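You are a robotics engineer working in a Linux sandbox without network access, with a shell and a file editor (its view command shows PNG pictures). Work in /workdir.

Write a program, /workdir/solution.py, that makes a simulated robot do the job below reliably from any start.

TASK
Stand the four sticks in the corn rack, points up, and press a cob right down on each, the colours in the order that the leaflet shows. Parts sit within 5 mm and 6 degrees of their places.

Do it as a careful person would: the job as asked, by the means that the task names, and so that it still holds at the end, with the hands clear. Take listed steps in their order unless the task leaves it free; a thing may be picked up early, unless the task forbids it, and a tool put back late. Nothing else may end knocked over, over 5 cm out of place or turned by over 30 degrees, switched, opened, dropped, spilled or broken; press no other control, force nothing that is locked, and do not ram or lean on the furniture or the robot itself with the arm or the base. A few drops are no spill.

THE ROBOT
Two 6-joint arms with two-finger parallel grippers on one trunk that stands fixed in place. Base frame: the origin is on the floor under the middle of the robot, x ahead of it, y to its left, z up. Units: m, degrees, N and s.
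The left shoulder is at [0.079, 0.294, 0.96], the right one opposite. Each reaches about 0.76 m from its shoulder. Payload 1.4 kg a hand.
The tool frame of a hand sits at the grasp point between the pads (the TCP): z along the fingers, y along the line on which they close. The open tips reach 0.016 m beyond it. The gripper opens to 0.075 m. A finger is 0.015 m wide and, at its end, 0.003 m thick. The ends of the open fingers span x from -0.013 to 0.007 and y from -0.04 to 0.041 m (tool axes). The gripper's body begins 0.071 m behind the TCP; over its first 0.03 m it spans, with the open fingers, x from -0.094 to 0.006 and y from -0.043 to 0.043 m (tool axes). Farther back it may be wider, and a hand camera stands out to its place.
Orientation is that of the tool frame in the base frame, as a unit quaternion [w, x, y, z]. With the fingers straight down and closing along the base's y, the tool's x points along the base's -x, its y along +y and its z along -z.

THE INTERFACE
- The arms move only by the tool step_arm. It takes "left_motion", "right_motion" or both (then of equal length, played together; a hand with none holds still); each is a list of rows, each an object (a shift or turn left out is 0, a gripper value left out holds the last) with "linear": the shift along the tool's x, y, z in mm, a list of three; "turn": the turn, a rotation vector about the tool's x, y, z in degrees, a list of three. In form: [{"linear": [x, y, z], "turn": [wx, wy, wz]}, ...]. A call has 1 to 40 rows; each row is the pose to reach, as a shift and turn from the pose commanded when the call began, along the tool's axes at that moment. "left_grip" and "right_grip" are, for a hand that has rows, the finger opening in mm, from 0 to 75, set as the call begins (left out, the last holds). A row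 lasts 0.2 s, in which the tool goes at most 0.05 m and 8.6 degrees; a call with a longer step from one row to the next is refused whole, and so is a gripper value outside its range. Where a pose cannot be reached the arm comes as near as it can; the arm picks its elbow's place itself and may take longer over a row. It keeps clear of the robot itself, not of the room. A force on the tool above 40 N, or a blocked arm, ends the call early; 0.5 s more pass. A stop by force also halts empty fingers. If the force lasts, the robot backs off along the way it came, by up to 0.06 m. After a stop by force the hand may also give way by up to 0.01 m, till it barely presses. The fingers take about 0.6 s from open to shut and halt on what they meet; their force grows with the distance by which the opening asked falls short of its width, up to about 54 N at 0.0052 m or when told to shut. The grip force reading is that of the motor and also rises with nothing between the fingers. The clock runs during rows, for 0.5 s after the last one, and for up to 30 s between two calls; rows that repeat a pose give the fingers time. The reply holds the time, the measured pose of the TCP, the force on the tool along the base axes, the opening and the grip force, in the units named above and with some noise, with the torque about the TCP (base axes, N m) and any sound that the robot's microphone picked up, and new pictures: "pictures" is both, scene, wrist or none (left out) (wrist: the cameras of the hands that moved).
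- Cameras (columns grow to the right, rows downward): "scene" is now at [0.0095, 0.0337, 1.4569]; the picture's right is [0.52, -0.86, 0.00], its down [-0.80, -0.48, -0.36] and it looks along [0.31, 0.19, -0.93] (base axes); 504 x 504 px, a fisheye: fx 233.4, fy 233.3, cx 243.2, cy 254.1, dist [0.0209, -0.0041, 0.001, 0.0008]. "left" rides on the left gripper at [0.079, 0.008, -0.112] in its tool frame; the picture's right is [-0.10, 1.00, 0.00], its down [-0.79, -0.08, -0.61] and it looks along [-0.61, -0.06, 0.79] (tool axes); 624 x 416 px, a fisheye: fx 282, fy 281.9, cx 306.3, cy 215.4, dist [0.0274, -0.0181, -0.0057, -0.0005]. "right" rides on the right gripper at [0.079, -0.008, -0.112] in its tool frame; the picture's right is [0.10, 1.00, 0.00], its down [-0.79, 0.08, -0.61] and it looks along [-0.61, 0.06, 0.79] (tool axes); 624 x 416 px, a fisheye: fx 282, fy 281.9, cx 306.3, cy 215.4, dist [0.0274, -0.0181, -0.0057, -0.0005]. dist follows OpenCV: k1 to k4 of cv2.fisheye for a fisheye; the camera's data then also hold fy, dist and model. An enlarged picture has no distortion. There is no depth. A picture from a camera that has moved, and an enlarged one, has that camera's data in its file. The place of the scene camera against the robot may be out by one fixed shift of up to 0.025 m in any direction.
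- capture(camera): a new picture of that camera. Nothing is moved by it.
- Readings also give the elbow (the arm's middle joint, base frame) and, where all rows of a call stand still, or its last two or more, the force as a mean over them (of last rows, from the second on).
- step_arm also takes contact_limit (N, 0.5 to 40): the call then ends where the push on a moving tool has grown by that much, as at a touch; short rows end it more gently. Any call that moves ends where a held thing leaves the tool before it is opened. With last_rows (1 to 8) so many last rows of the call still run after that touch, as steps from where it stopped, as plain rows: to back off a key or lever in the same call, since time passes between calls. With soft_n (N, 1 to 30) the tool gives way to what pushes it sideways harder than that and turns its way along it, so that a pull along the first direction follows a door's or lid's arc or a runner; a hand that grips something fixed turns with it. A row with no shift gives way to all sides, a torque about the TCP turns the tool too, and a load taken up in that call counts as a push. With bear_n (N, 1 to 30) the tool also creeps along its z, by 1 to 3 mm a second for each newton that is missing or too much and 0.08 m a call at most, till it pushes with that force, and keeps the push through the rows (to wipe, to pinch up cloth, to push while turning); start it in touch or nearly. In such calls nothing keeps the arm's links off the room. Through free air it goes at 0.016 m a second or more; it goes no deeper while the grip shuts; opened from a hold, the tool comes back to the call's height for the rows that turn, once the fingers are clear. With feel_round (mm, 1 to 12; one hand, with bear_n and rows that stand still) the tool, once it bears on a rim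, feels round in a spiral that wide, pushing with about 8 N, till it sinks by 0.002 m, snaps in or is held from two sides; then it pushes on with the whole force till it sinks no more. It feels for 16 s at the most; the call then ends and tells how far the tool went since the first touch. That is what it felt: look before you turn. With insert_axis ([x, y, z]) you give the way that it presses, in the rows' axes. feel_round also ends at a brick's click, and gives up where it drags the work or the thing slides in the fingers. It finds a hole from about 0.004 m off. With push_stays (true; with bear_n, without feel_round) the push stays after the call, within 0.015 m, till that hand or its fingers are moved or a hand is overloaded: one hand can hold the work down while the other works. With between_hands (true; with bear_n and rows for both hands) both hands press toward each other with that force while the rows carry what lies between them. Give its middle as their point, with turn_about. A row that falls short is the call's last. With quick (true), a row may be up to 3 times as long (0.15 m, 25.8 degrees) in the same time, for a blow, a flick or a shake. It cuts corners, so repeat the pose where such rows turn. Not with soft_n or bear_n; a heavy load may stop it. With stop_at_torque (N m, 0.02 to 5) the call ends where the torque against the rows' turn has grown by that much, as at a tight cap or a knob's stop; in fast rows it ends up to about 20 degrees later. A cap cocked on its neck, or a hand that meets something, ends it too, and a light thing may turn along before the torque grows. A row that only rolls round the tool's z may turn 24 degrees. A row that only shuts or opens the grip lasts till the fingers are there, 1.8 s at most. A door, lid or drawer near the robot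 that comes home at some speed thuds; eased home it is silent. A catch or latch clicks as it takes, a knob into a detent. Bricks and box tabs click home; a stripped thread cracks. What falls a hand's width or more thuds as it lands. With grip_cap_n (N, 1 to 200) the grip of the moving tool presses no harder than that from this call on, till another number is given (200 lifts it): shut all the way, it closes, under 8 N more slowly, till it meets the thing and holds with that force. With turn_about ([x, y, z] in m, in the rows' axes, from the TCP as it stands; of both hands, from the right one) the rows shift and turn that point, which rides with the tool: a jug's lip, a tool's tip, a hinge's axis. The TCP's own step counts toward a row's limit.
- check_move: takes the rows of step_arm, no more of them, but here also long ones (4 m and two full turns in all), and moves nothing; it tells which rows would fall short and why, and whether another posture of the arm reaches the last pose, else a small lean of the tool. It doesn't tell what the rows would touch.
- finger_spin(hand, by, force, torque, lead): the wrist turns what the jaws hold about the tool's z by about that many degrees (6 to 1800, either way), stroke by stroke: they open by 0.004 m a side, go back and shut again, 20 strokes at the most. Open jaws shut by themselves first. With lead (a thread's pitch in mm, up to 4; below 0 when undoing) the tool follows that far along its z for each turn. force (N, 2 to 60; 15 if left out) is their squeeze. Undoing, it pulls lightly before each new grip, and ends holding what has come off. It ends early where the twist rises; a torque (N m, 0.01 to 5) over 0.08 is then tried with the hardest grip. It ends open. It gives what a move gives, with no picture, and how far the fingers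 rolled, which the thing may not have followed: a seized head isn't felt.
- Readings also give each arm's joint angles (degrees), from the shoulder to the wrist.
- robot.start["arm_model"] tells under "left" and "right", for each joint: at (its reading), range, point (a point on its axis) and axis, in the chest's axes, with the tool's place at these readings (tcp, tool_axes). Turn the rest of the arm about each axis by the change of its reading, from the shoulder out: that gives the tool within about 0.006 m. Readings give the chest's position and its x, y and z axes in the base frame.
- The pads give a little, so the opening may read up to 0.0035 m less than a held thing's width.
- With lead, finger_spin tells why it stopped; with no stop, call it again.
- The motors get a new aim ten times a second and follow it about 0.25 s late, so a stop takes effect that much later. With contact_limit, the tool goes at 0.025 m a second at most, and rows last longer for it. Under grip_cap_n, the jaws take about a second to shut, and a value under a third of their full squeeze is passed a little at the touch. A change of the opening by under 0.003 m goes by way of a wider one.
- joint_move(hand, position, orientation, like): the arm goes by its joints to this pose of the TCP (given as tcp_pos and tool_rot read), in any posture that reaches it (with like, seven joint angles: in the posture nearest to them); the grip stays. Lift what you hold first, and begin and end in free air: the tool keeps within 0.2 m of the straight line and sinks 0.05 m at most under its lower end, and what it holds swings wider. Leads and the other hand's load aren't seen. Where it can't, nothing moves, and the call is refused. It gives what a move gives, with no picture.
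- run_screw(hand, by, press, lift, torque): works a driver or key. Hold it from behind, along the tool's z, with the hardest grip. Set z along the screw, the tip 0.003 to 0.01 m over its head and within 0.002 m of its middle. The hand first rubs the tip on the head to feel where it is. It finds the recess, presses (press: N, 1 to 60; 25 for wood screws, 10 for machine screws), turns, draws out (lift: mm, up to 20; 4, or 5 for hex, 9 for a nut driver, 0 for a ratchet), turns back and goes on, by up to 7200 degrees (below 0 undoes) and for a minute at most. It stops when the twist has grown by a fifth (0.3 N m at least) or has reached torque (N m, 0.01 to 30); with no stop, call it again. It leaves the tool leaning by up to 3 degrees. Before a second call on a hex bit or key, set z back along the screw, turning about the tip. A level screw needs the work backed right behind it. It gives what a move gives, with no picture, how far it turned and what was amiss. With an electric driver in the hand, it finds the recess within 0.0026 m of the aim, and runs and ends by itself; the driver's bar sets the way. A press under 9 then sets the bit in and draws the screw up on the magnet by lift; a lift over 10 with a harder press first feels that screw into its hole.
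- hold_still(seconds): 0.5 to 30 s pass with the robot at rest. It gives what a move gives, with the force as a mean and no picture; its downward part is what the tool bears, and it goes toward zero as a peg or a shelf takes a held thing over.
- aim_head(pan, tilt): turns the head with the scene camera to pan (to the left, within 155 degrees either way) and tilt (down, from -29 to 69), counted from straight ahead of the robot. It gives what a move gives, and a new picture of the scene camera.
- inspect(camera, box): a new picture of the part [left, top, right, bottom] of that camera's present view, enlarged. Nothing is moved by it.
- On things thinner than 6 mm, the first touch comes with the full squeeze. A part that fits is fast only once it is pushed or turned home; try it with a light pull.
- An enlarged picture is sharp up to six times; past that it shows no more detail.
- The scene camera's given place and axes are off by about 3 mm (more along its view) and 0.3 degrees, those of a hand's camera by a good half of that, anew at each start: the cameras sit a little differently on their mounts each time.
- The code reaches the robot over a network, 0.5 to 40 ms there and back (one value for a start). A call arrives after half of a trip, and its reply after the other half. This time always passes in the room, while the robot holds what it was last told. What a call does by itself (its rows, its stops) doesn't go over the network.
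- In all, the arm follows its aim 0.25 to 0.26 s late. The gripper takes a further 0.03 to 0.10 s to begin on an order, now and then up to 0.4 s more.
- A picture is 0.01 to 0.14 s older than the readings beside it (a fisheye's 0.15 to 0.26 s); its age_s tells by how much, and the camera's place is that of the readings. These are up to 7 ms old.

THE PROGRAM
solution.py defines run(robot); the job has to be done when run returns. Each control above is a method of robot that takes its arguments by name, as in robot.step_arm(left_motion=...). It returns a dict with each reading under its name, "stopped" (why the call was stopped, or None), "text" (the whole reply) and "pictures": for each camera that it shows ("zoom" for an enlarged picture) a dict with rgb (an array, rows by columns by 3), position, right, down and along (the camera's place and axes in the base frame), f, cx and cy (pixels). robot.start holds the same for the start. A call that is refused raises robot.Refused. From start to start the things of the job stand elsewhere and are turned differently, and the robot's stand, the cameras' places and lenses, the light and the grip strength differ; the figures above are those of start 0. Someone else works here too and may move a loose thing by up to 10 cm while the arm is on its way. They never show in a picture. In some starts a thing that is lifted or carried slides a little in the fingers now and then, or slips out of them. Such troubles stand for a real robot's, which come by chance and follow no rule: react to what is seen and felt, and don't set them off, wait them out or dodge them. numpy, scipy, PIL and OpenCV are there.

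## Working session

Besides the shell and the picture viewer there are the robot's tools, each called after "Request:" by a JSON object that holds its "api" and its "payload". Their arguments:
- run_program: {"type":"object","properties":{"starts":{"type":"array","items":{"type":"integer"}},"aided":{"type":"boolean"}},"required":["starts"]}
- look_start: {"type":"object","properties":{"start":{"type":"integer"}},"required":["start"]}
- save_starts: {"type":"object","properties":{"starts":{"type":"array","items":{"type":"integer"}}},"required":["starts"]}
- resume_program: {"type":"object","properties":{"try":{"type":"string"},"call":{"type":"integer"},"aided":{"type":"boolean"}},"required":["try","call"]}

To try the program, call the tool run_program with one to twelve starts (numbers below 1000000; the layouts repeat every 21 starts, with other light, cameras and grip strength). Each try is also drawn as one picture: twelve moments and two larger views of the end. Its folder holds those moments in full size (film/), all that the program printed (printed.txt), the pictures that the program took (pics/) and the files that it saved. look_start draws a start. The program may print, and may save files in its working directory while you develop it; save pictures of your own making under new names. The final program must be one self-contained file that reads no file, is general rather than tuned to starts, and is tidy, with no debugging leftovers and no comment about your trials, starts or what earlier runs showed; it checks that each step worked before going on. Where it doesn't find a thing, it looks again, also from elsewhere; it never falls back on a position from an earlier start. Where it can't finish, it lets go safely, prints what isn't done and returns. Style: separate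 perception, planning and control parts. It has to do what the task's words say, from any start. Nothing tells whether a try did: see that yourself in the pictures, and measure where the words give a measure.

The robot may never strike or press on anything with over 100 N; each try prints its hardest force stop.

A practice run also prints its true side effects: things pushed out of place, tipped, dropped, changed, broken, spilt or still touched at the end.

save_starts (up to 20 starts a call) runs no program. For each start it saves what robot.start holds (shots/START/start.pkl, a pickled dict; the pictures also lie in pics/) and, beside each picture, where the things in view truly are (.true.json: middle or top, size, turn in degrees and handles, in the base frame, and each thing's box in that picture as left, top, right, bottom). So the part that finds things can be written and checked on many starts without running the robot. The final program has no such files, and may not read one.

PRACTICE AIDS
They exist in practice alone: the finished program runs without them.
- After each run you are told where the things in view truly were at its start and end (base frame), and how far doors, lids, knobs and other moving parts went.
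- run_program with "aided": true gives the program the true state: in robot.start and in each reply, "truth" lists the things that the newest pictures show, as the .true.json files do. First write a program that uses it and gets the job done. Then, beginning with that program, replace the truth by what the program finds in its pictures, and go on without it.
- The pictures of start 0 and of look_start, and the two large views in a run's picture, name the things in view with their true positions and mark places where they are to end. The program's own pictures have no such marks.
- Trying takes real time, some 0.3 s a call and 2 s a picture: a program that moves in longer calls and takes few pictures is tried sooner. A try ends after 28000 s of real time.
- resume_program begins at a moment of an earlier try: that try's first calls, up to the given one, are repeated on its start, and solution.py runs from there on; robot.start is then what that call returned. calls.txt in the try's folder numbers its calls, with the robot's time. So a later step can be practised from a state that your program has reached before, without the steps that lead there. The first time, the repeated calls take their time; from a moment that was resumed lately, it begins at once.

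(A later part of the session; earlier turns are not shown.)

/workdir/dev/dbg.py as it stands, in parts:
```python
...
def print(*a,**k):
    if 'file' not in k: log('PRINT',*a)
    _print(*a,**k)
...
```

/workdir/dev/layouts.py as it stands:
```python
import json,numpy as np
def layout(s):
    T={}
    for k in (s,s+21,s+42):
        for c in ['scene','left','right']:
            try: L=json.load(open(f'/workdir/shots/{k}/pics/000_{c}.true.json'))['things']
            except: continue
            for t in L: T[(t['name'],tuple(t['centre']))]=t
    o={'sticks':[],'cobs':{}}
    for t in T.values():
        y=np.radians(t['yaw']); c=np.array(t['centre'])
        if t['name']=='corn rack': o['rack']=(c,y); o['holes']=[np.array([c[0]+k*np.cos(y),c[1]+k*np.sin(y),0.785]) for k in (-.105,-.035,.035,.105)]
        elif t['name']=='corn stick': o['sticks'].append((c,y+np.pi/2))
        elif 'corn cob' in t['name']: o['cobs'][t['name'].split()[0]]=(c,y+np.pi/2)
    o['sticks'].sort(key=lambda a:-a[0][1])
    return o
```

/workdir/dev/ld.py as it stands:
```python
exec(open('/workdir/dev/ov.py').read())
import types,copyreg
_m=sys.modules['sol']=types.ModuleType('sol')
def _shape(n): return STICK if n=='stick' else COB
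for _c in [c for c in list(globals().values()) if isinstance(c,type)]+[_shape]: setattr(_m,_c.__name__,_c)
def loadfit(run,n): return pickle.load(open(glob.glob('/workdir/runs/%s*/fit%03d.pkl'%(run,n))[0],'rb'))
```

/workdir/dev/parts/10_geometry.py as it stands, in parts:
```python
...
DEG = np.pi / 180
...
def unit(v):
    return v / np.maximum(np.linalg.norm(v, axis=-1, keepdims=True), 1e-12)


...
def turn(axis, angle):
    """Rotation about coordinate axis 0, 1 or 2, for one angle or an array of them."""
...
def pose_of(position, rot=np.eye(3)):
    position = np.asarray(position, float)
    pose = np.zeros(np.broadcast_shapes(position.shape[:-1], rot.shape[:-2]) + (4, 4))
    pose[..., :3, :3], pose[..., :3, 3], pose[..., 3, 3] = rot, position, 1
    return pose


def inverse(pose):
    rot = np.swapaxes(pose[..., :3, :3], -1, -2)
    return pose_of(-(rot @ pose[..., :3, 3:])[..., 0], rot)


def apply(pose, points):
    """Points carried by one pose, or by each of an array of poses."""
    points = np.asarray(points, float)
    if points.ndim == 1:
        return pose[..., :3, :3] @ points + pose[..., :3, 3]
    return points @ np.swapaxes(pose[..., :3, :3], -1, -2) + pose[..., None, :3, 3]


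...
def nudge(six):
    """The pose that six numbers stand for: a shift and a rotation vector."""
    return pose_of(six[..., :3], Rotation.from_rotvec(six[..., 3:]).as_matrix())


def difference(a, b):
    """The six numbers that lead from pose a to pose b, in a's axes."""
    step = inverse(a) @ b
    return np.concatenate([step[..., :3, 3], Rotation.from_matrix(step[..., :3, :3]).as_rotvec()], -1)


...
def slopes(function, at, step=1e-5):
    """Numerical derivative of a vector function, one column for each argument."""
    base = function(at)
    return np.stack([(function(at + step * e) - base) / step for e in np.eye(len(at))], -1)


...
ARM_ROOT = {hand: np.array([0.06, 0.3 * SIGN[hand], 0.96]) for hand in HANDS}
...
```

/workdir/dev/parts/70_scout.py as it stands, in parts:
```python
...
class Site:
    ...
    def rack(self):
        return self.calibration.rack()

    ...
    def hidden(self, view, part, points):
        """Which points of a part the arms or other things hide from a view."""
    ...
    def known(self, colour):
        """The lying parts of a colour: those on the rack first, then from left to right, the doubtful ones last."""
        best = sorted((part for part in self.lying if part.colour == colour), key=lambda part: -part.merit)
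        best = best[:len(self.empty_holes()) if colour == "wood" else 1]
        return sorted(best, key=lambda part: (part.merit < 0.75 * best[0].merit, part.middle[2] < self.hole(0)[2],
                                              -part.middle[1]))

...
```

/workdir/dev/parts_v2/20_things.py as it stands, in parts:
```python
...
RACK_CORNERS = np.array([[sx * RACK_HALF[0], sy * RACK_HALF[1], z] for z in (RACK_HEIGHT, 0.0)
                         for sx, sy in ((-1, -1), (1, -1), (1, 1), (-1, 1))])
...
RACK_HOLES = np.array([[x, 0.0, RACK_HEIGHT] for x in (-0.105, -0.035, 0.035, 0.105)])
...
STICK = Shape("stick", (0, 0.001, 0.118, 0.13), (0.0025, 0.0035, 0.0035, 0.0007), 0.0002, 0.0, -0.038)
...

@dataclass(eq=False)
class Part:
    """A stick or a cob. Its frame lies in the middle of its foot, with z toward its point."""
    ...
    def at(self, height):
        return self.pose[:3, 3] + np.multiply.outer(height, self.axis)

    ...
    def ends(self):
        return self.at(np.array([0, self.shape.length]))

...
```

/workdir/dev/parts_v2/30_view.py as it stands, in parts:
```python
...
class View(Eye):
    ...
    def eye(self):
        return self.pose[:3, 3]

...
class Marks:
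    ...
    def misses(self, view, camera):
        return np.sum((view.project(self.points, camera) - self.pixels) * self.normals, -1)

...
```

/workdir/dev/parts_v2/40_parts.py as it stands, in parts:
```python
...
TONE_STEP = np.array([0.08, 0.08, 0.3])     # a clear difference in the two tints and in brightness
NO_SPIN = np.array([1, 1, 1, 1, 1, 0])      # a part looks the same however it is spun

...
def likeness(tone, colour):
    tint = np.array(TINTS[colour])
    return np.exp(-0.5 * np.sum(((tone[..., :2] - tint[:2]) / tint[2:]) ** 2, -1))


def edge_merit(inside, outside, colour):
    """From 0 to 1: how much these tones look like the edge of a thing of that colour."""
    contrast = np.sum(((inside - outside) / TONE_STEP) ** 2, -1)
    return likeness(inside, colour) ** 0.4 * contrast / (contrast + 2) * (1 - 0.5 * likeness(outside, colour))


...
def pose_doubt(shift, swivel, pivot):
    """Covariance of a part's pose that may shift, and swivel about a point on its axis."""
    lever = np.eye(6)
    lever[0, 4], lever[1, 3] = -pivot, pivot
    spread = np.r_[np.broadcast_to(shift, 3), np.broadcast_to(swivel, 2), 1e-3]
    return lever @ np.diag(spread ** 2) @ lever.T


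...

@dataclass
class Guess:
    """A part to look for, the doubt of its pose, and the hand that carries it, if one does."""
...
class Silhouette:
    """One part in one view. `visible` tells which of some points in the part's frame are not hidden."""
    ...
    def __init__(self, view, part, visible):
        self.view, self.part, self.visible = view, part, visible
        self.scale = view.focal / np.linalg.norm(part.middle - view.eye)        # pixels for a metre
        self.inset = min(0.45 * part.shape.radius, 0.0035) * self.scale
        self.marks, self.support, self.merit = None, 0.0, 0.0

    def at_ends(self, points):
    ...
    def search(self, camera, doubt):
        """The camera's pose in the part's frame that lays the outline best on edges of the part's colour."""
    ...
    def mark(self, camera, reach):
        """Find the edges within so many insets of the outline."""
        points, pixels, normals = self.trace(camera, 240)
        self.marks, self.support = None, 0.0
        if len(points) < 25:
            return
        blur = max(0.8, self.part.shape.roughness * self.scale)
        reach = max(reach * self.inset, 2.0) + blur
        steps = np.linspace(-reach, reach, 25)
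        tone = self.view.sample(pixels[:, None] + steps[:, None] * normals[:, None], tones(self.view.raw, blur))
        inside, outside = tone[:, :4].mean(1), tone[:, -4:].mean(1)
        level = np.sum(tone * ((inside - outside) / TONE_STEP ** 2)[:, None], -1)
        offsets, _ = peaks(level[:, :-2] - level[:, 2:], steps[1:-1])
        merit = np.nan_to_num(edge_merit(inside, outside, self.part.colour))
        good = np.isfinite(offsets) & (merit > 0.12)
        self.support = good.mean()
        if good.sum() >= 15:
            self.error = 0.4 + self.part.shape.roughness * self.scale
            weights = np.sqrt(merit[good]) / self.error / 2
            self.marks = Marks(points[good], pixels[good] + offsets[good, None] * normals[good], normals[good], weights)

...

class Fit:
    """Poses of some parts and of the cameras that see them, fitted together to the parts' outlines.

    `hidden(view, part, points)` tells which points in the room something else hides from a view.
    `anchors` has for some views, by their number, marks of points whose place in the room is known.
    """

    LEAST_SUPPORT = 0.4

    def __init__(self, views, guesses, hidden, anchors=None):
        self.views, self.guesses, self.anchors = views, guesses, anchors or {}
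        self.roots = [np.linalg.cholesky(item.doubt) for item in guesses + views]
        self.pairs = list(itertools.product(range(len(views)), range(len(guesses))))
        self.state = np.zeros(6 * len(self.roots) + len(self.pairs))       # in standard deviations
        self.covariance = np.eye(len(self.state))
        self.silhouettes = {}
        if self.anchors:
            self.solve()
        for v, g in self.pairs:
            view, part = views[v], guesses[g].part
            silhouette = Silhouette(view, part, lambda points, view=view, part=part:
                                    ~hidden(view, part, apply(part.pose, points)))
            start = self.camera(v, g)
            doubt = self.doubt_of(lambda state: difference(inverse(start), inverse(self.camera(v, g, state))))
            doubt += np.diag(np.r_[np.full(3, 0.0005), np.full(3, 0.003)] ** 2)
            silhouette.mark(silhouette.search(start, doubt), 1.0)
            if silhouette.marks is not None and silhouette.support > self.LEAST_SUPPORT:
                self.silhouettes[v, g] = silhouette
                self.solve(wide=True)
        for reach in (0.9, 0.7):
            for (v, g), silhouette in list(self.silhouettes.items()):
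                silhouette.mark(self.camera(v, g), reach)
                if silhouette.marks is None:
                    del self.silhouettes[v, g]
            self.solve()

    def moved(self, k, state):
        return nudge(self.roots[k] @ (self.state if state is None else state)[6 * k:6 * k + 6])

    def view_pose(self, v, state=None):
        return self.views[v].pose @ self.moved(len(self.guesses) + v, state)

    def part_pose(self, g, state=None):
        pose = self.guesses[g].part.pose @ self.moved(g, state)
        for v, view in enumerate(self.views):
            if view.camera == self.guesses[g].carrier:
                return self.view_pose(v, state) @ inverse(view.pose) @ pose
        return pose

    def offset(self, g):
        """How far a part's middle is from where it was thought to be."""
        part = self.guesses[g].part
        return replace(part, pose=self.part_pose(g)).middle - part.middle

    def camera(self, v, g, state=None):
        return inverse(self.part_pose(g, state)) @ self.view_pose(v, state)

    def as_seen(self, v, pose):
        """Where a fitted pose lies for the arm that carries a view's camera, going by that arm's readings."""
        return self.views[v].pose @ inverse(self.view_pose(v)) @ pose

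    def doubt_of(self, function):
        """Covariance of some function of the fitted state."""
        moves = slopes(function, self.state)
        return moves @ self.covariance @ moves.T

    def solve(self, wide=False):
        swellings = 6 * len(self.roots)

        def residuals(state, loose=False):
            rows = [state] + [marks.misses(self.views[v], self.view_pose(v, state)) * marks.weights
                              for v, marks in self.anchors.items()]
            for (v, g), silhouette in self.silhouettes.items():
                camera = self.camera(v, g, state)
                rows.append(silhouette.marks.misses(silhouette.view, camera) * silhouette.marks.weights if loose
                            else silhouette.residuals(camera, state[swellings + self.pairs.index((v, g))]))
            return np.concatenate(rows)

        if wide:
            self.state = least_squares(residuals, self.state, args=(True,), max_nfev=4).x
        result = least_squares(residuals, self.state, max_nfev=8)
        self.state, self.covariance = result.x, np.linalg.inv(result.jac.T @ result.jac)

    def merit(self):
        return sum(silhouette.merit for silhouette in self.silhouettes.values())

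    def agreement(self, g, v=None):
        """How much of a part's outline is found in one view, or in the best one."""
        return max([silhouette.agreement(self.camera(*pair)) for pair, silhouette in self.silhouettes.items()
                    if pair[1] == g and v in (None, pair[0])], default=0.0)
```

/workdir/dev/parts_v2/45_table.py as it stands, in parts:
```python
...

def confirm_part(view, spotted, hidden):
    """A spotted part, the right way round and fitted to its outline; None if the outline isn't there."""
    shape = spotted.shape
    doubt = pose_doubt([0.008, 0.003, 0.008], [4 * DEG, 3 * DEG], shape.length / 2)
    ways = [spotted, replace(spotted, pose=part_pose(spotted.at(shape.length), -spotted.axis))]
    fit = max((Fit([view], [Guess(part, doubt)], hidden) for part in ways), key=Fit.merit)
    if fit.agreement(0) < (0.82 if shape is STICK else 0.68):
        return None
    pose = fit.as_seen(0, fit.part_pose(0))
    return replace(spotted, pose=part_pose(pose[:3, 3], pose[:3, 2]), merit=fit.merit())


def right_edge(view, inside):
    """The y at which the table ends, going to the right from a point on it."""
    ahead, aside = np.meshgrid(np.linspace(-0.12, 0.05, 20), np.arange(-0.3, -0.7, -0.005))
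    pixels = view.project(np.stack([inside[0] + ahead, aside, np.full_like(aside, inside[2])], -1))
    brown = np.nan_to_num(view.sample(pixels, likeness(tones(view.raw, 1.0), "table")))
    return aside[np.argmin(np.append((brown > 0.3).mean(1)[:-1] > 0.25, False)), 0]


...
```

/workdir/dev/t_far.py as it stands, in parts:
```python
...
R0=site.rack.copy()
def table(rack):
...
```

View /workdir/pics/m1.png

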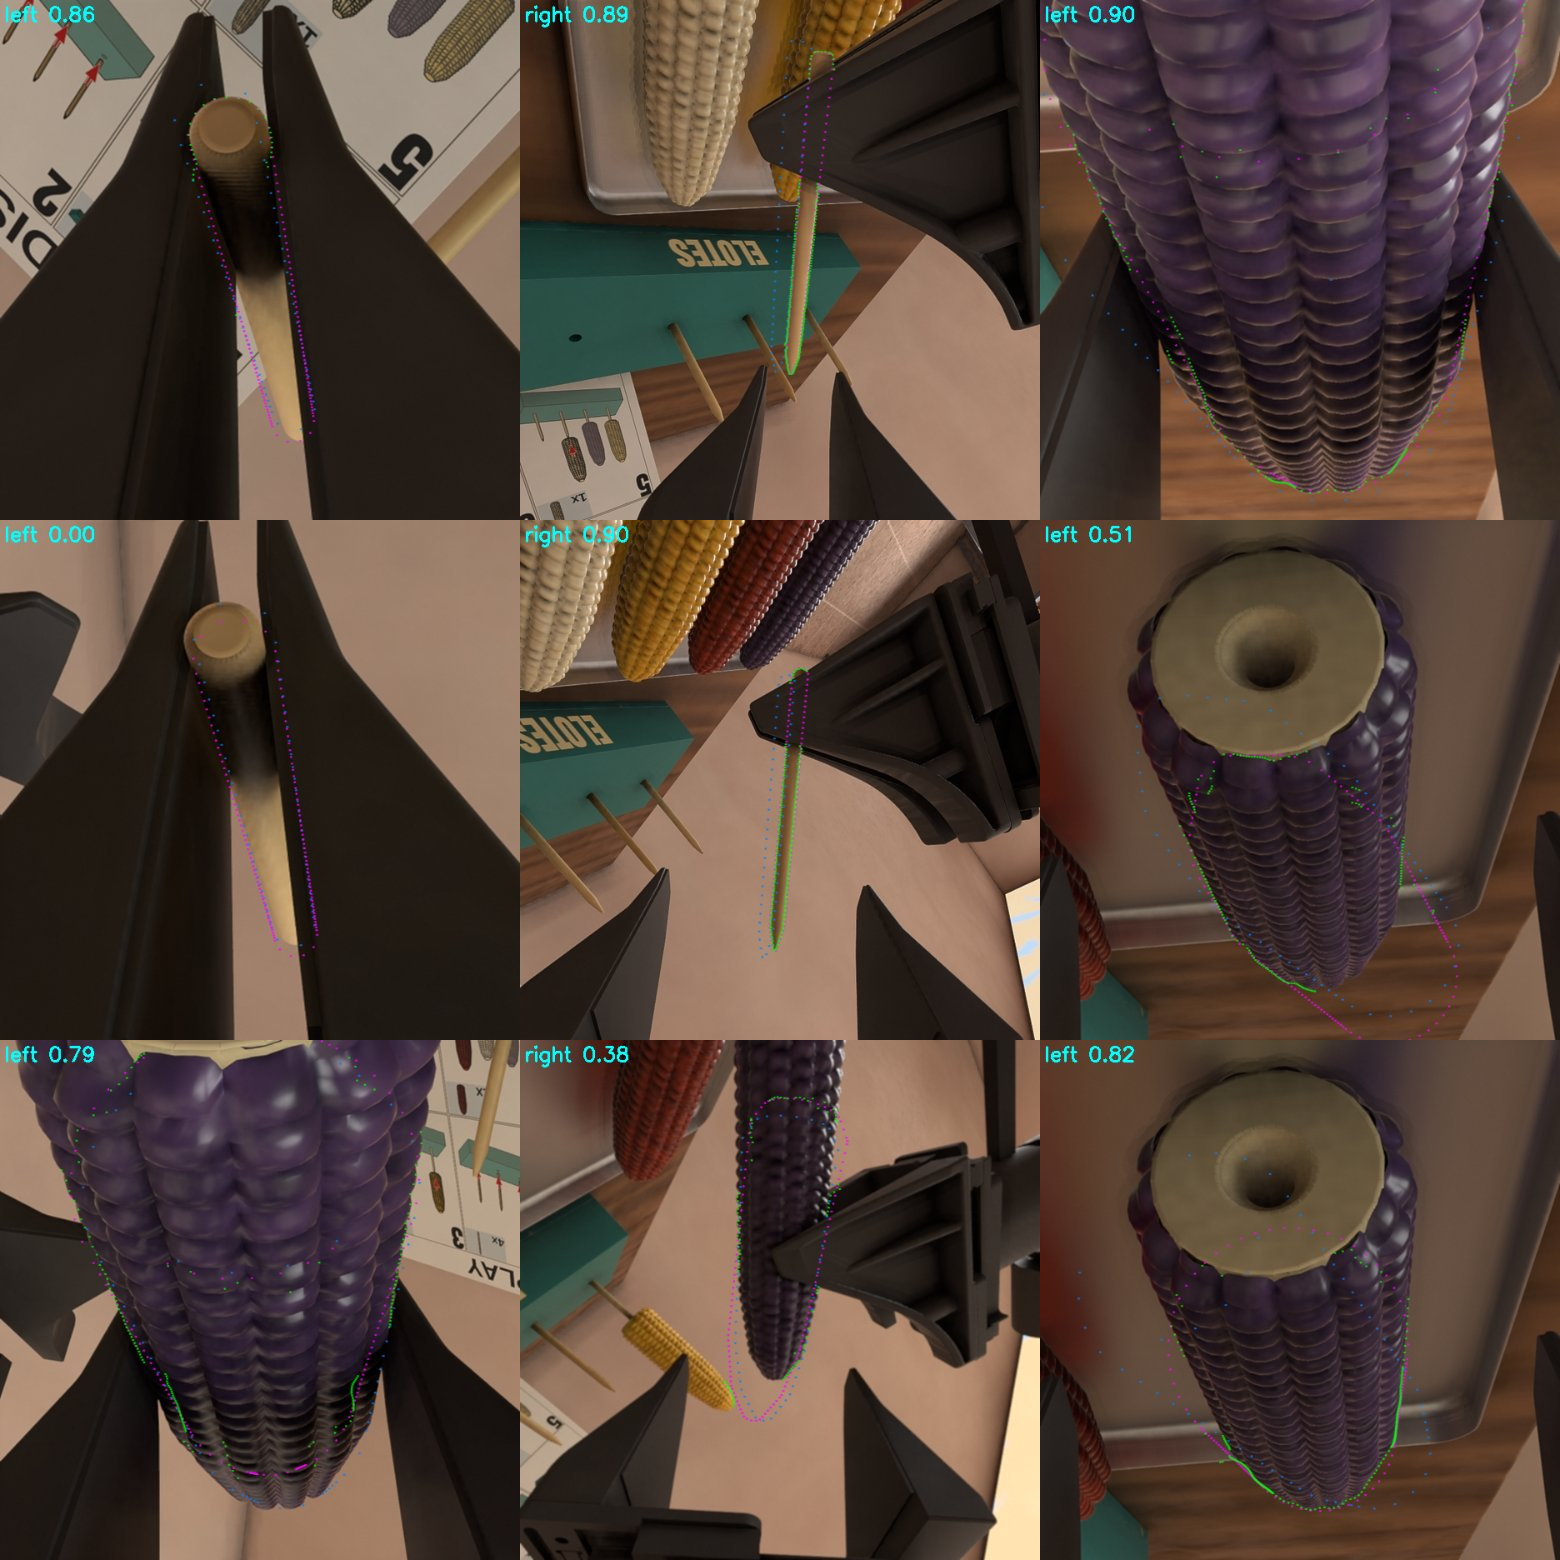

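```bash
cd /workdir/dev; cat t_far.py; python3 layouts.py 2>&1 | cut -c1-200 | head -30; ls /workdir/shots | tr '\n' ' '; ls /workdir/runs/032_start110/ /workdir/runs/032_start110/film | tr '\n' ' '
```

```text
exec(open('/workdir/dev/ld.py').read())
job,_=pickle.load(open(glob.glob('/workdir/runs/032_start110/state_stick0_9*.pkl')[0],'rb')); site=job.site
R0=site.rack.copy()
def table(rack):
    Site.rack=rack; out=[]; site.placed={}
    for shape in (STICK,COB):
        for n in range(4):
            w=site.wanted(shape,n); st=[site.placed[STICK,n]] if shape is COB else []
            room=site.room(without=st+site.lying)
            h,l=combinations(HANDLING[shape].hold_heights, np.array([0, 8, 16, 22, 28, 36]) * DEG)
            best=(-9,)
            for hand in HANDS:
                t,s=best_placing(room,hand,grip_pose(h,l),shape,w.pose); k=s.argmax()
                if s[k]>best[0]: q=solve_joints(hand,t[k]); best=(s[k],hand[0],h[k]*1000,l[k]/DEG,q[4]/DEG)
            out.append('%.2f %s h%.0f l%.0f y%.0f'%best); site.placed[shape,n]=w
    return ' | '.join(out[i] for i in (0,1,4,5,6))
for d,dy,t in ((0,0,0),(0.02,0,0),(0.03,0,0),(0.045,0,0),(0.07,0,0),(0.1,0,0),(0.03,0.03,-25),(0.04,0.02,-25),(0.04,0.02,25),(0.05,0.05,-45),(0.06,0.06,-75)):
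    print(d,dy,t,table(shifted(R0,np.array([-d,dy+0.17*d,0]))@spun(t*DEG)))
0 1 10 11 12 13 14 15 16 17 18 19 2 20 21 22 26 3 4 42 5 6 7 8 9 /workdir/runs/032_start110/: calls.txt film film.png fit001.jpg fit001.pkl fit002.jpg fit002.pkl fit003.jpg fit003.pkl fit004.jpg fit004.pkl fit005.jpg fit005.pkl fit006.jpg fit006.pkl fit007.jpg fit007.pkl log.txt pics printed.txt solution.py state_stick0_105.pkl state_stick0_117.pkl state_stick0_129.pkl state_stick0_141.pkl state_stick0_153.pkl state_stick0_165.pkl state_stick0_177.pkl state_stick0_93.pkl  /workdir/runs/032_start110/film: 00_0s.png 01_12s.png 02_30s.png 03_47s.png 04_66s.png 05_82s.png 06_123s.png 07_158s.png 08_196s.png 09_237s.png 10_285s.png 11_319s.png 
```

```bash
cd /workdir/dev; cat layouts.py | head -30; python3 - <<'E'
import json,glob,numpy as np
for s in range(21):
    f=glob.glob('/workdir/shots/%d/pics/*scene*.true.json'%s)[0]; T=json.load(open(f)); T=T['things'] if isinstance(T,dict) and 'things' in T else T
    if s==5: print([ (t['name'],t.get('centre'),t.get('size'),t.get('turn',t.get('yaw'))) for t in T])
    r=[t for t in T if 'rack' in t['name']]
    if not r: print(s,'no rack'); continue
    r=r[0]; c=np.array(r['centre'][:2]); y=np.radians(r.get('turn',r.get('yaw')))
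    H=c+np.outer([-.105,-.035,.035,.105],[np.cos(y),np.sin(y)])
    d=np.minimum(np.linalg.norm(H-[.06,.3],axis=1),np.linalg.norm(H-[.06,-.3],axis=1))
    print(s,c,round(np.degrees(y)),d.round(3))
E
```

```text
import json,numpy as np
def layout(s):
    T={}
    for k in (s,s+21,s+42):
        for c in ['scene','left','right']:
            try: L=json.load(open(f'/workdir/shots/{k}/pics/000_{c}.true.json'))['things']
            except: continue
            for t in L: T[(t['name'],tuple(t['centre']))]=t
    o={'sticks':[],'cobs':{}}
    for t in T.values():
        y=np.radians(t['yaw']); c=np.array(t['centre'])
        if t['name']=='corn rack': o['rack']=(c,y); o['holes']=[np.array([c[0]+k*np.cos(y),c[1]+k*np.sin(y),0.785]) for k in (-.105,-.035,.035,.105)]
        elif t['name']=='corn stick': o['sticks'].append((c,y+np.pi/2))
        elif 'corn cob' in t['name']: o['cobs'][t['name'].split()[0]]=(c,y+np.pi/2)
    o['sticks'].sort(key=lambda a:-a[0][1])
    return o
0 [0.7   0.052] -90 [0.656 0.675 0.7   0.686]
1 [0.587 0.151] -91 [0.531 0.54  0.558 0.583]
2 [0.584 0.101] -88 [0.529 0.548 0.575 0.605]
3 [0.75 0.08] -90 [0.7   0.714 0.736 0.743]
4 [0.699 0.168] -90 [0.64  0.646 0.66  0.682]
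[('corn rack', [0.721, 0.19, 0.762], [0.29, 0.11, 0.045], 166.0), ('corn stick', [0.439, -0.013, 0.759], [0.007, 0.007, 0.13], -86.0), ('corn stick', [0.441, -0.046, 0.759], [0.007, 0.007, 0.13], -86.0), ('corn stick', [0.443, -0.08, 0.759], [0.007, 0.007, 0.13], -86.0), ('corn stick', [0.446, -0.114, 0.759], [0.007, 0.007, 0.13], -86.0), ('yellow corn cob', [0.449, 0.195, 0.765], [0.044, 0.043, 0.15], -89.0), ('purple corn cob', [0.446, 0.349, 0.765], [0.044, 0.043, 0.15], -89.0), ('white corn cob', [0.45, 0.118, 0.765], [0.044, 0.043, 0.15], -89.0), ('red corn cob', [0.448, 0.272, 0.765], [0.044, 0.043, 0.15], -89.0), ('stick rest', [0.439, -0.064, 0.748], [0.14, 0.1, 0.016], -86.0), ('cob tray', [0.448, 0.233, 0.747], [0.33, 0.19, 0.014], -89.0)]
5 [0.721 0.19 ] 166 [0.775 0.705 0.635 0.565]
6 [0.7  0.03] -90 [0.661 0.682 0.705 0.678]
7 [0.582 0.124] -84 [0.516 0.537 0.566 0.602]
8 [0.638 0.178] -85 [0.569 0.582 0.602 0.629]
9 [ 0.743 -0.081] -89 [0.735 0.728 0.708 0.694]
10 [ 0.7   -0.041] -89 [0.68  0.704 0.679 0.66 ]
11 [0.6  0.13] -90 [0.544 0.557 0.578 0.606]
12 [0.7  0.03] -90 [0.661 0.682 0.705 0.678]
13 [0.7  0.13] -90 [0.643 0.654 0.672 0.697]
14 [0.591 0.176] -89 [0.53  0.538 0.555 0.58 ]
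15 [0.599 0.12 ] -90 [0.544 0.558 0.58  0.61 ]
16 [0.638 0.124] -92 [0.586 0.596 0.614 0.639]
17 [0.7  0.03] -90 [0.661 0.682 0.705 0.678]
18 [0.746 0.072] -88 [0.693 0.711 0.736 0.74 ]
19 [0.7  0.03] -90 [0.661 0.682 0.705 0.678]
20 [0.747 0.092] -92 [0.698 0.71  0.728 0.741]
```

View /workdir/runs/032_start110/film/00_0s.png

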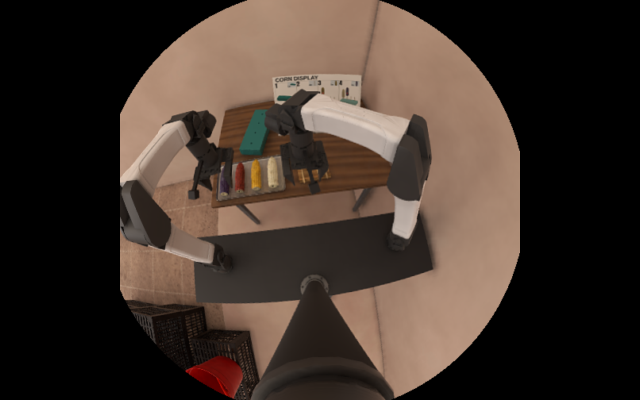

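```bash
cd /workdir/dev; cat > t_tow.py <<'E'
exec(open('/workdir/dev/t_far.py').read().split('for d,dy,t in')[0])
print(R0[:3,3],site.leaflet[:3,3],site.sides)
def towed(rack,shift,L=0.25):
    h=apply(rack,RACK_HOLES[3])*[1,1,0]; p=h-L*rack[:3,0]
    for k in range(20):
        h=h+shift/20; p=h+L*unit(p-h)
    ax=unit(h-p); return pose_of(h-0.105*ax+Z*rack[2,3],turn(2,np.arctan2(ax[1],ax[0])))
for dx,dy in ((-.045,0.01),(-.03,0.03),(-.03,0.05),(-.02,.06),(-.02,.07),(-.01,.075),(-.03,.065),(-.02,.1),(-.02,-.06),(-.02,-.09)):
    R=towed(R0,np.array([dx,dy,0])); d=difference(R0,R)
    print(dx,dy,'shift %.0f turn %.0f nearest x %.3f reach %.3f'%(np.linalg.norm(d[:3])*1000,d[5]/DEG,apply(R,RACK_CORNERS)[:,0].min(),np.linalg.norm((apply(R,RACK_HOLES[0])-ARM_ROOT['left'])[:2])),table(R))
E
python3 t_tow.py
```

```text
[0.71 0.19 0.74] [ 0.66 -0.12  0.74] (np.float64(-0.4350000000000001), 0.6)
-0.045 0.01 shift 46 turn 0 nearest x 0.513 reach 0.719 0.51 l h108 l22 y-3 | 1.00 l h88 l22 y44 | 1.00 l h75 l8 y20 | 1.00 l h30 l22 y31 | 1.00 l h30 l28 y3
-0.03 0.03 shift 39 turn -5 nearest x 0.525 reach 0.729 0.45 l h108 l22 y-3 | 1.00 l h78 l28 y34 | 1.00 l h90 l0 y12 | 1.00 l h30 l28 y9 | 1.00 l h30 l28 y1
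-0.03 0.05 shift 49 turn -9 nearest x 0.522 reach 0.723 0.52 l h98 l16 y32 | 1.00 l h78 l28 y27 | 1.00 l h75 l8 y11 | 1.00 l h30 l28 y8 | 1.00 l h30 l28 y-0
-0.02 0.06 shift 49 turn -11 nearest x 0.531 reach 0.729 0.56 l h108 l16 y25 | 1.00 l h78 l28 y27 | 1.00 l h90 l0 y3 | 1.00 l h30 l28 y1 | 1.00 l h30 l28 y-1
-0.02 0.07 shift 55 turn -13 nearest x 0.530 reach 0.725 0.66 l h108 l16 y24 | 1.00 l h78 l28 y20 | 1.00 l h75 l0 y26 | 1.00 l h30 l28 y1 | 1.00 l h30 l28 y-2
-0.01 0.075 shift 53 turn -15 nearest x 0.539 reach 0.732 0.51 l h98 l16 y24 | 1.00 l h78 l28 y20 | 1.00 l h90 l0 y3 | 1.00 l h30 l28 y0 | 1.00 l h30 l28 y-3
-0.03 0.065 shift 58 turn -12 nearest x 0.521 reach 0.718 0.67 l h98 l16 y31 | 1.00 l h63 l36 y18 | 1.00 l h75 l0 y26 | 1.00 l h30 l28 y1 | 1.00 l h30 l28 y-2
-0.02 0.1 shift 76 turn -19 nearest x 0.527 reach 0.713 0.92 l h108 l16 y24 | 1.00 l h63 l36 y11 | 1.00 l h45 l16 y2 | 1.00 l h30 l28 y-1 | 1.00 l h30 l28 y2
-0.02 -0.06 shift 38 turn 14 nearest x 0.550 reach 0.753 -0.10 l h88 l8 y-24 | 1.00 l h108 l16 y-36 | 0.77 l h75 l0 y-9 | 1.00 l h45 l16 y-15 | 1.00 l h30 l28 y1
-0.02 -0.09 shift 55 turn 21 nearest x 0.544 reach 0.753 -0.08 l h108 l8 y-23 | 1.00 l h88 l22 y-26 | 0.81 l h75 l0 y-1 | 1.00 l h45 l8 y-44 | 1.00 l h30 l28 y-3
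```

```bash
cd /workdir/dev; cp -r parts parts_v3; cat > ed1.py <<'E'
import re
def sub(path, old, new, count=1):
    s=open('/workdir/dev/parts/'+path).read()
    assert s.count(old)>=1, (path, old[:70])
    assert count!=1 or s.count(old)==1, (path, 'many', old[:70])
    open('/workdir/dev/parts/'+path,'w').write(s.replace(old,new))
def between(path, a, b, new):
    s=open('/workdir/dev/parts/'+path).read()
    i=s.index(a); j=s.index(b,i) if b else len(s)
    open('/workdir/dev/parts/'+path,'w').write(s[:i]+new+s[j:])
E
cat > e1.py <<'E'
from ed1 import *
P='40_parts.py'
sub(P,'''    contrast = np.sum(((inside - outside) / TONE_STEP) ** 2, -1)
    return likeness(inside, colour) ** 0.4 * contrast / (contrast + 2) * (1 - 0.5 * likeness(outside, colour))''',
'''    contrast = np.sum(((inside - outside) / TONE_STEP) ** 2, -1)
    rarity = 0.9 if colour in VIVID else 0.5
    return likeness(inside, colour) ** 0.4 * contrast / (contrast + 2) * (1 - rarity * likeness(outside, colour) ** RP)''')
sub(P,'''NO_SPIN =''','''VIVID = ("red", "purple")       # nothing else has these tints, so they hardly ever lie on both sides of an outline
RP=1.0
NO_SPIN =''')
sub(P,'''        self.marks, self.support, self.merit = None, 0.0, 0.0
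''','''        self.marks, self.exposure, self.support, self.merit = None, 0, 0.0, 0.0
''')
sub(P,'''        self.marks, self.support = None, 0.0
        if len(points) < 25:
            return
        blur''','''        self.marks, self.exposure, self.support = None, 0, 0.0
        if len(points) < 25:
            return
        self.exposure = len(points)
        blur''')
between(P,'class Fit:',None,'''class Fit:
    """Poses of some parts and of the cameras that see them, fitted together to the parts' outlines.

    `hidden(view, part, points)` tells which points in the room something else hides from a view.
    `anchors` has, for some of the views, marks of points whose place in the room is known.
    """

    LEAST_SUPPORT = 0.4

    def __init__(self, views, guesses, hidden, anchors=None):
        self.views, self.guesses, self.anchors = views, guesses, anchors or {}
        self.roots = {item: np.linalg.cholesky(item.doubt) for item in guesses + views}
        self.slots = {item: slice(6 * k, 6 * k + 6) for k, item in enumerate(self.roots)}
        self.pairs = list(itertools.product(views, guesses))
        self.state = np.zeros(6 * len(self.roots) + len(self.pairs))       # in standard deviations
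        self.covariance = np.eye(len(self.state))
        self.silhouettes = {}
        if self.anchors:
            self.solve()
        for view, guess in self.pairs:
            self.take_in(view, guess, hidden)
        for reach in (0.9, 0.7):
            for pair, silhouette in self.found():
                silhouette.mark(self.camera(*pair), reach)
            self.solve()

    def take_in(self, view, guess, hidden):
        """Seek one part in one view, as far round as the fit so far leaves in doubt."""
        part, start = guess.part, self.camera(view, guess)
        silhouette = Silhouette(view, part, lambda points: ~hidden(view, part, apply(part.pose, points)))
        doubt = self.doubt_of(lambda state: difference(inverse(start), inverse(self.camera(view, guess, state))))
        doubt += np.diag(np.r_[np.full(3, 0.0005), np.full(3, 0.003)] ** 2)
        silhouette.mark(silhouette.search(start, doubt), 1.0)
        self.silhouettes[view, guess] = silhouette
        if silhouette.marks is not None and silhouette.support > self.LEAST_SUPPORT:
            self.solve(wide=True)
        else:
            silhouette.marks = None

    def found(self):
        return [(pair, silhouette) for pair, silhouette in self.silhouettes.items() if silhouette.marks is not None]

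    def moved(self, item, state):
        return nudge(self.roots[item] @ (self.state if state is None else state)[self.slots[item]])

    def view_pose(self, view, state=None):
        return view.pose @ self.moved(view, state)

    def part_pose(self, guess, state=None):
        pose = guess.part.pose @ self.moved(guess, state)
        for view in self.views:
            if view.camera == guess.carrier:
                return self.view_pose(view, state) @ inverse(view.pose) @ pose
        return pose

    def camera(self, view, guess, state=None):
        return inverse(self.part_pose(guess, state)) @ self.view_pose(view, state)

    def frame(self, camera):
        """Takes a fitted pose to where it lies for the arm that carries a camera, going by that arm's readings."""
        view = next(view for view in self.views if view.camera == camera)
        return view.pose @ inverse(self.view_pose(view))

    def pose(self, camera=None):
        """The fitted pose of the last of the parts, in the room or as one camera's arm has it."""
        pose = self.part_pose(self.guesses[-1])
        return self.frame(camera) @ pose if camera else pose

    def doubt_of(self, function):
        """Covariance of some function of the fitted state."""
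        moves = slopes(function, self.state)
        return moves @ self.covariance @ moves.T

    def solve(self, wide=False):
        swellings = 6 * len(self.roots)

        def residuals(state, loose=False):
            rows = [state] + [marks.misses(view, self.view_pose(view, state)) * marks.weights
                              for view, marks in self.anchors.items()]
            for pair, silhouette in self.found():
                camera = self.camera(*pair, state)
                rows.append(silhouette.marks.misses(silhouette.view, camera) * silhouette.marks.weights if loose
                            else silhouette.residuals(camera, state[swellings + self.pairs.index(pair)]))
            return np.concatenate(rows)

        if wide:
            self.state = least_squares(residuals, self.state, args=(True,), max_nfev=4).x
        result = least_squares(residuals, self.state, max_nfev=8)
        self.state, self.covariance = result.x, np.linalg.inv(result.jac.T @ result.jac)

    def merit(self):
        return sum(silhouette.merit for _, silhouette in self.found())

    def agreement(self, camera=None):
        """How much of the last part's outline is found, of what all cameras, or one of them, should see."""
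        seen = [(silhouette.agreement(self.camera(view, guess)), silhouette.exposure)
                for (view, guess), silhouette in self.silhouettes.items()
                if guess is self.guesses[-1] and camera in (None, view.camera)]
        return sum(share * exposure for share, exposure in seen) / max(sum(exposure for _, exposure in seen), 1)


''')
sub(P,'''@dataclass
class Guess:''','''@dataclass(eq=False)
class Guess:''')

P='45_table.py'
between(P,'def confirm_part(','def right_edge','''def confirm_part(views, spotted, hidden, thorough=False):
    """A lying part, the right way round and fitted to its outline in the first view; None if that isn't there.

    A thorough look also tries whether it is propped up at one end, and so nearer than it seemed.
    """
    shape, camera = spotted.shape, views[0].camera
    enough = 0.82 if shape is STICK else 0.68

    def best_fit(parts, shift, swivel):
        parts += [replace(part, pose=part_pose(part.at(shape.length), -part.axis)) for part in parts]
        doubt = pose_doubt(shift, np.array(swivel) * DEG, shape.length / 2)
        return max((Fit(views, [Guess(part, doubt)], hidden) for part in parts), key=Fit.merit)

    fit = best_fit([spotted], [0.008, 0.003, 0.008], [4, 3])
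    if thorough and fit.agreement() < 0.9:
        toward = (views[-1].eye - spotted.ends) / (views[-1].eye - spotted.ends)[:, 2:]
        propped = [spotted.ends + np.array(rises)[:, None] * toward for rises in ((0.005, 0.035), (0.035, 0.005))]
        propped = [replace(spotted, pose=part_pose(ends.mean(0) - shape.length / 2 * unit(ends[1] - ends[0]),
                                                   ends[1] - ends[0])) for ends in propped]
        fit = max(fit, best_fit(propped, [0.012, 0.005, 0.012], [5, 7]), key=Fit.merit)
    if fit.agreement(camera) < enough:
        return None
    pose = fit.pose(camera)
    return replace(spotted, pose=part_pose(pose[:3, 3], pose[:3, 2]), merit=fit.merit() / len(fit.found()))


''')
E
python3 e1.py; grep -n "agreement\|as_seen\|part_pose(0\|part_pose(len\|\.offset(\|anchors\|confirm_part" parts/[5-9]*.py
```

```text
parts/70_scout.py:184:        return fit if fit.agreement(0) > 0.6 else None
parts/70_scout.py:215:                self.placed[place], offsets[place] = part, fit.offset(0)
parts/70_scout.py:241:            parts.append(confirm_part(view, spotted, self.hidden))
parts/80_job.py:179:    def fit_load(self, hand, views, others=(), anchors=None):
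parts/80_job.py:185:            fit = Fit(views, list(others) + [guess], self.site.hidden, anchors)
parts/80_job.py:186:            if fit.agreement(len(others), 0) > 0.6:
parts/80_job.py:187:                load.seat = inverse(self.body.pose(hand)) @ fit.as_seen(0, fit.part_pose(len(others)))
parts/80_job.py:206:        if fit.agreement(0, 1) < 0.6:
parts/80_job.py:210:        pose, giving = fit.as_seen(1, fit.part_pose(0)), body.pose(giver)
parts/80_job.py:234:            fit = self.fit_load(hand, views, anchors={v: found for v, found in marks.items() if found})
parts/80_job.py:237:            return apply(fit.part_pose(0, state), STICK.length * Z) if stick else hole
parts/80_job.py:239:        home = apply(fit.part_pose(0), -STICK.seat / 2 * Z) - STICK.seat / 2 * Z if stick else hole
parts/80_job.py:240:        doubt = fit.doubt_of(lambda state: (fit.part_pose(len(stick), state)[:3, 3] - mouth(state))[:2])
parts/80_job.py:241:        frame = fit.as_seen(0, np.eye(4))
parts/80_job.py:347:        if self.reach(hand, shifted(tools[0], fit.offset(0))) > 0.008:
```

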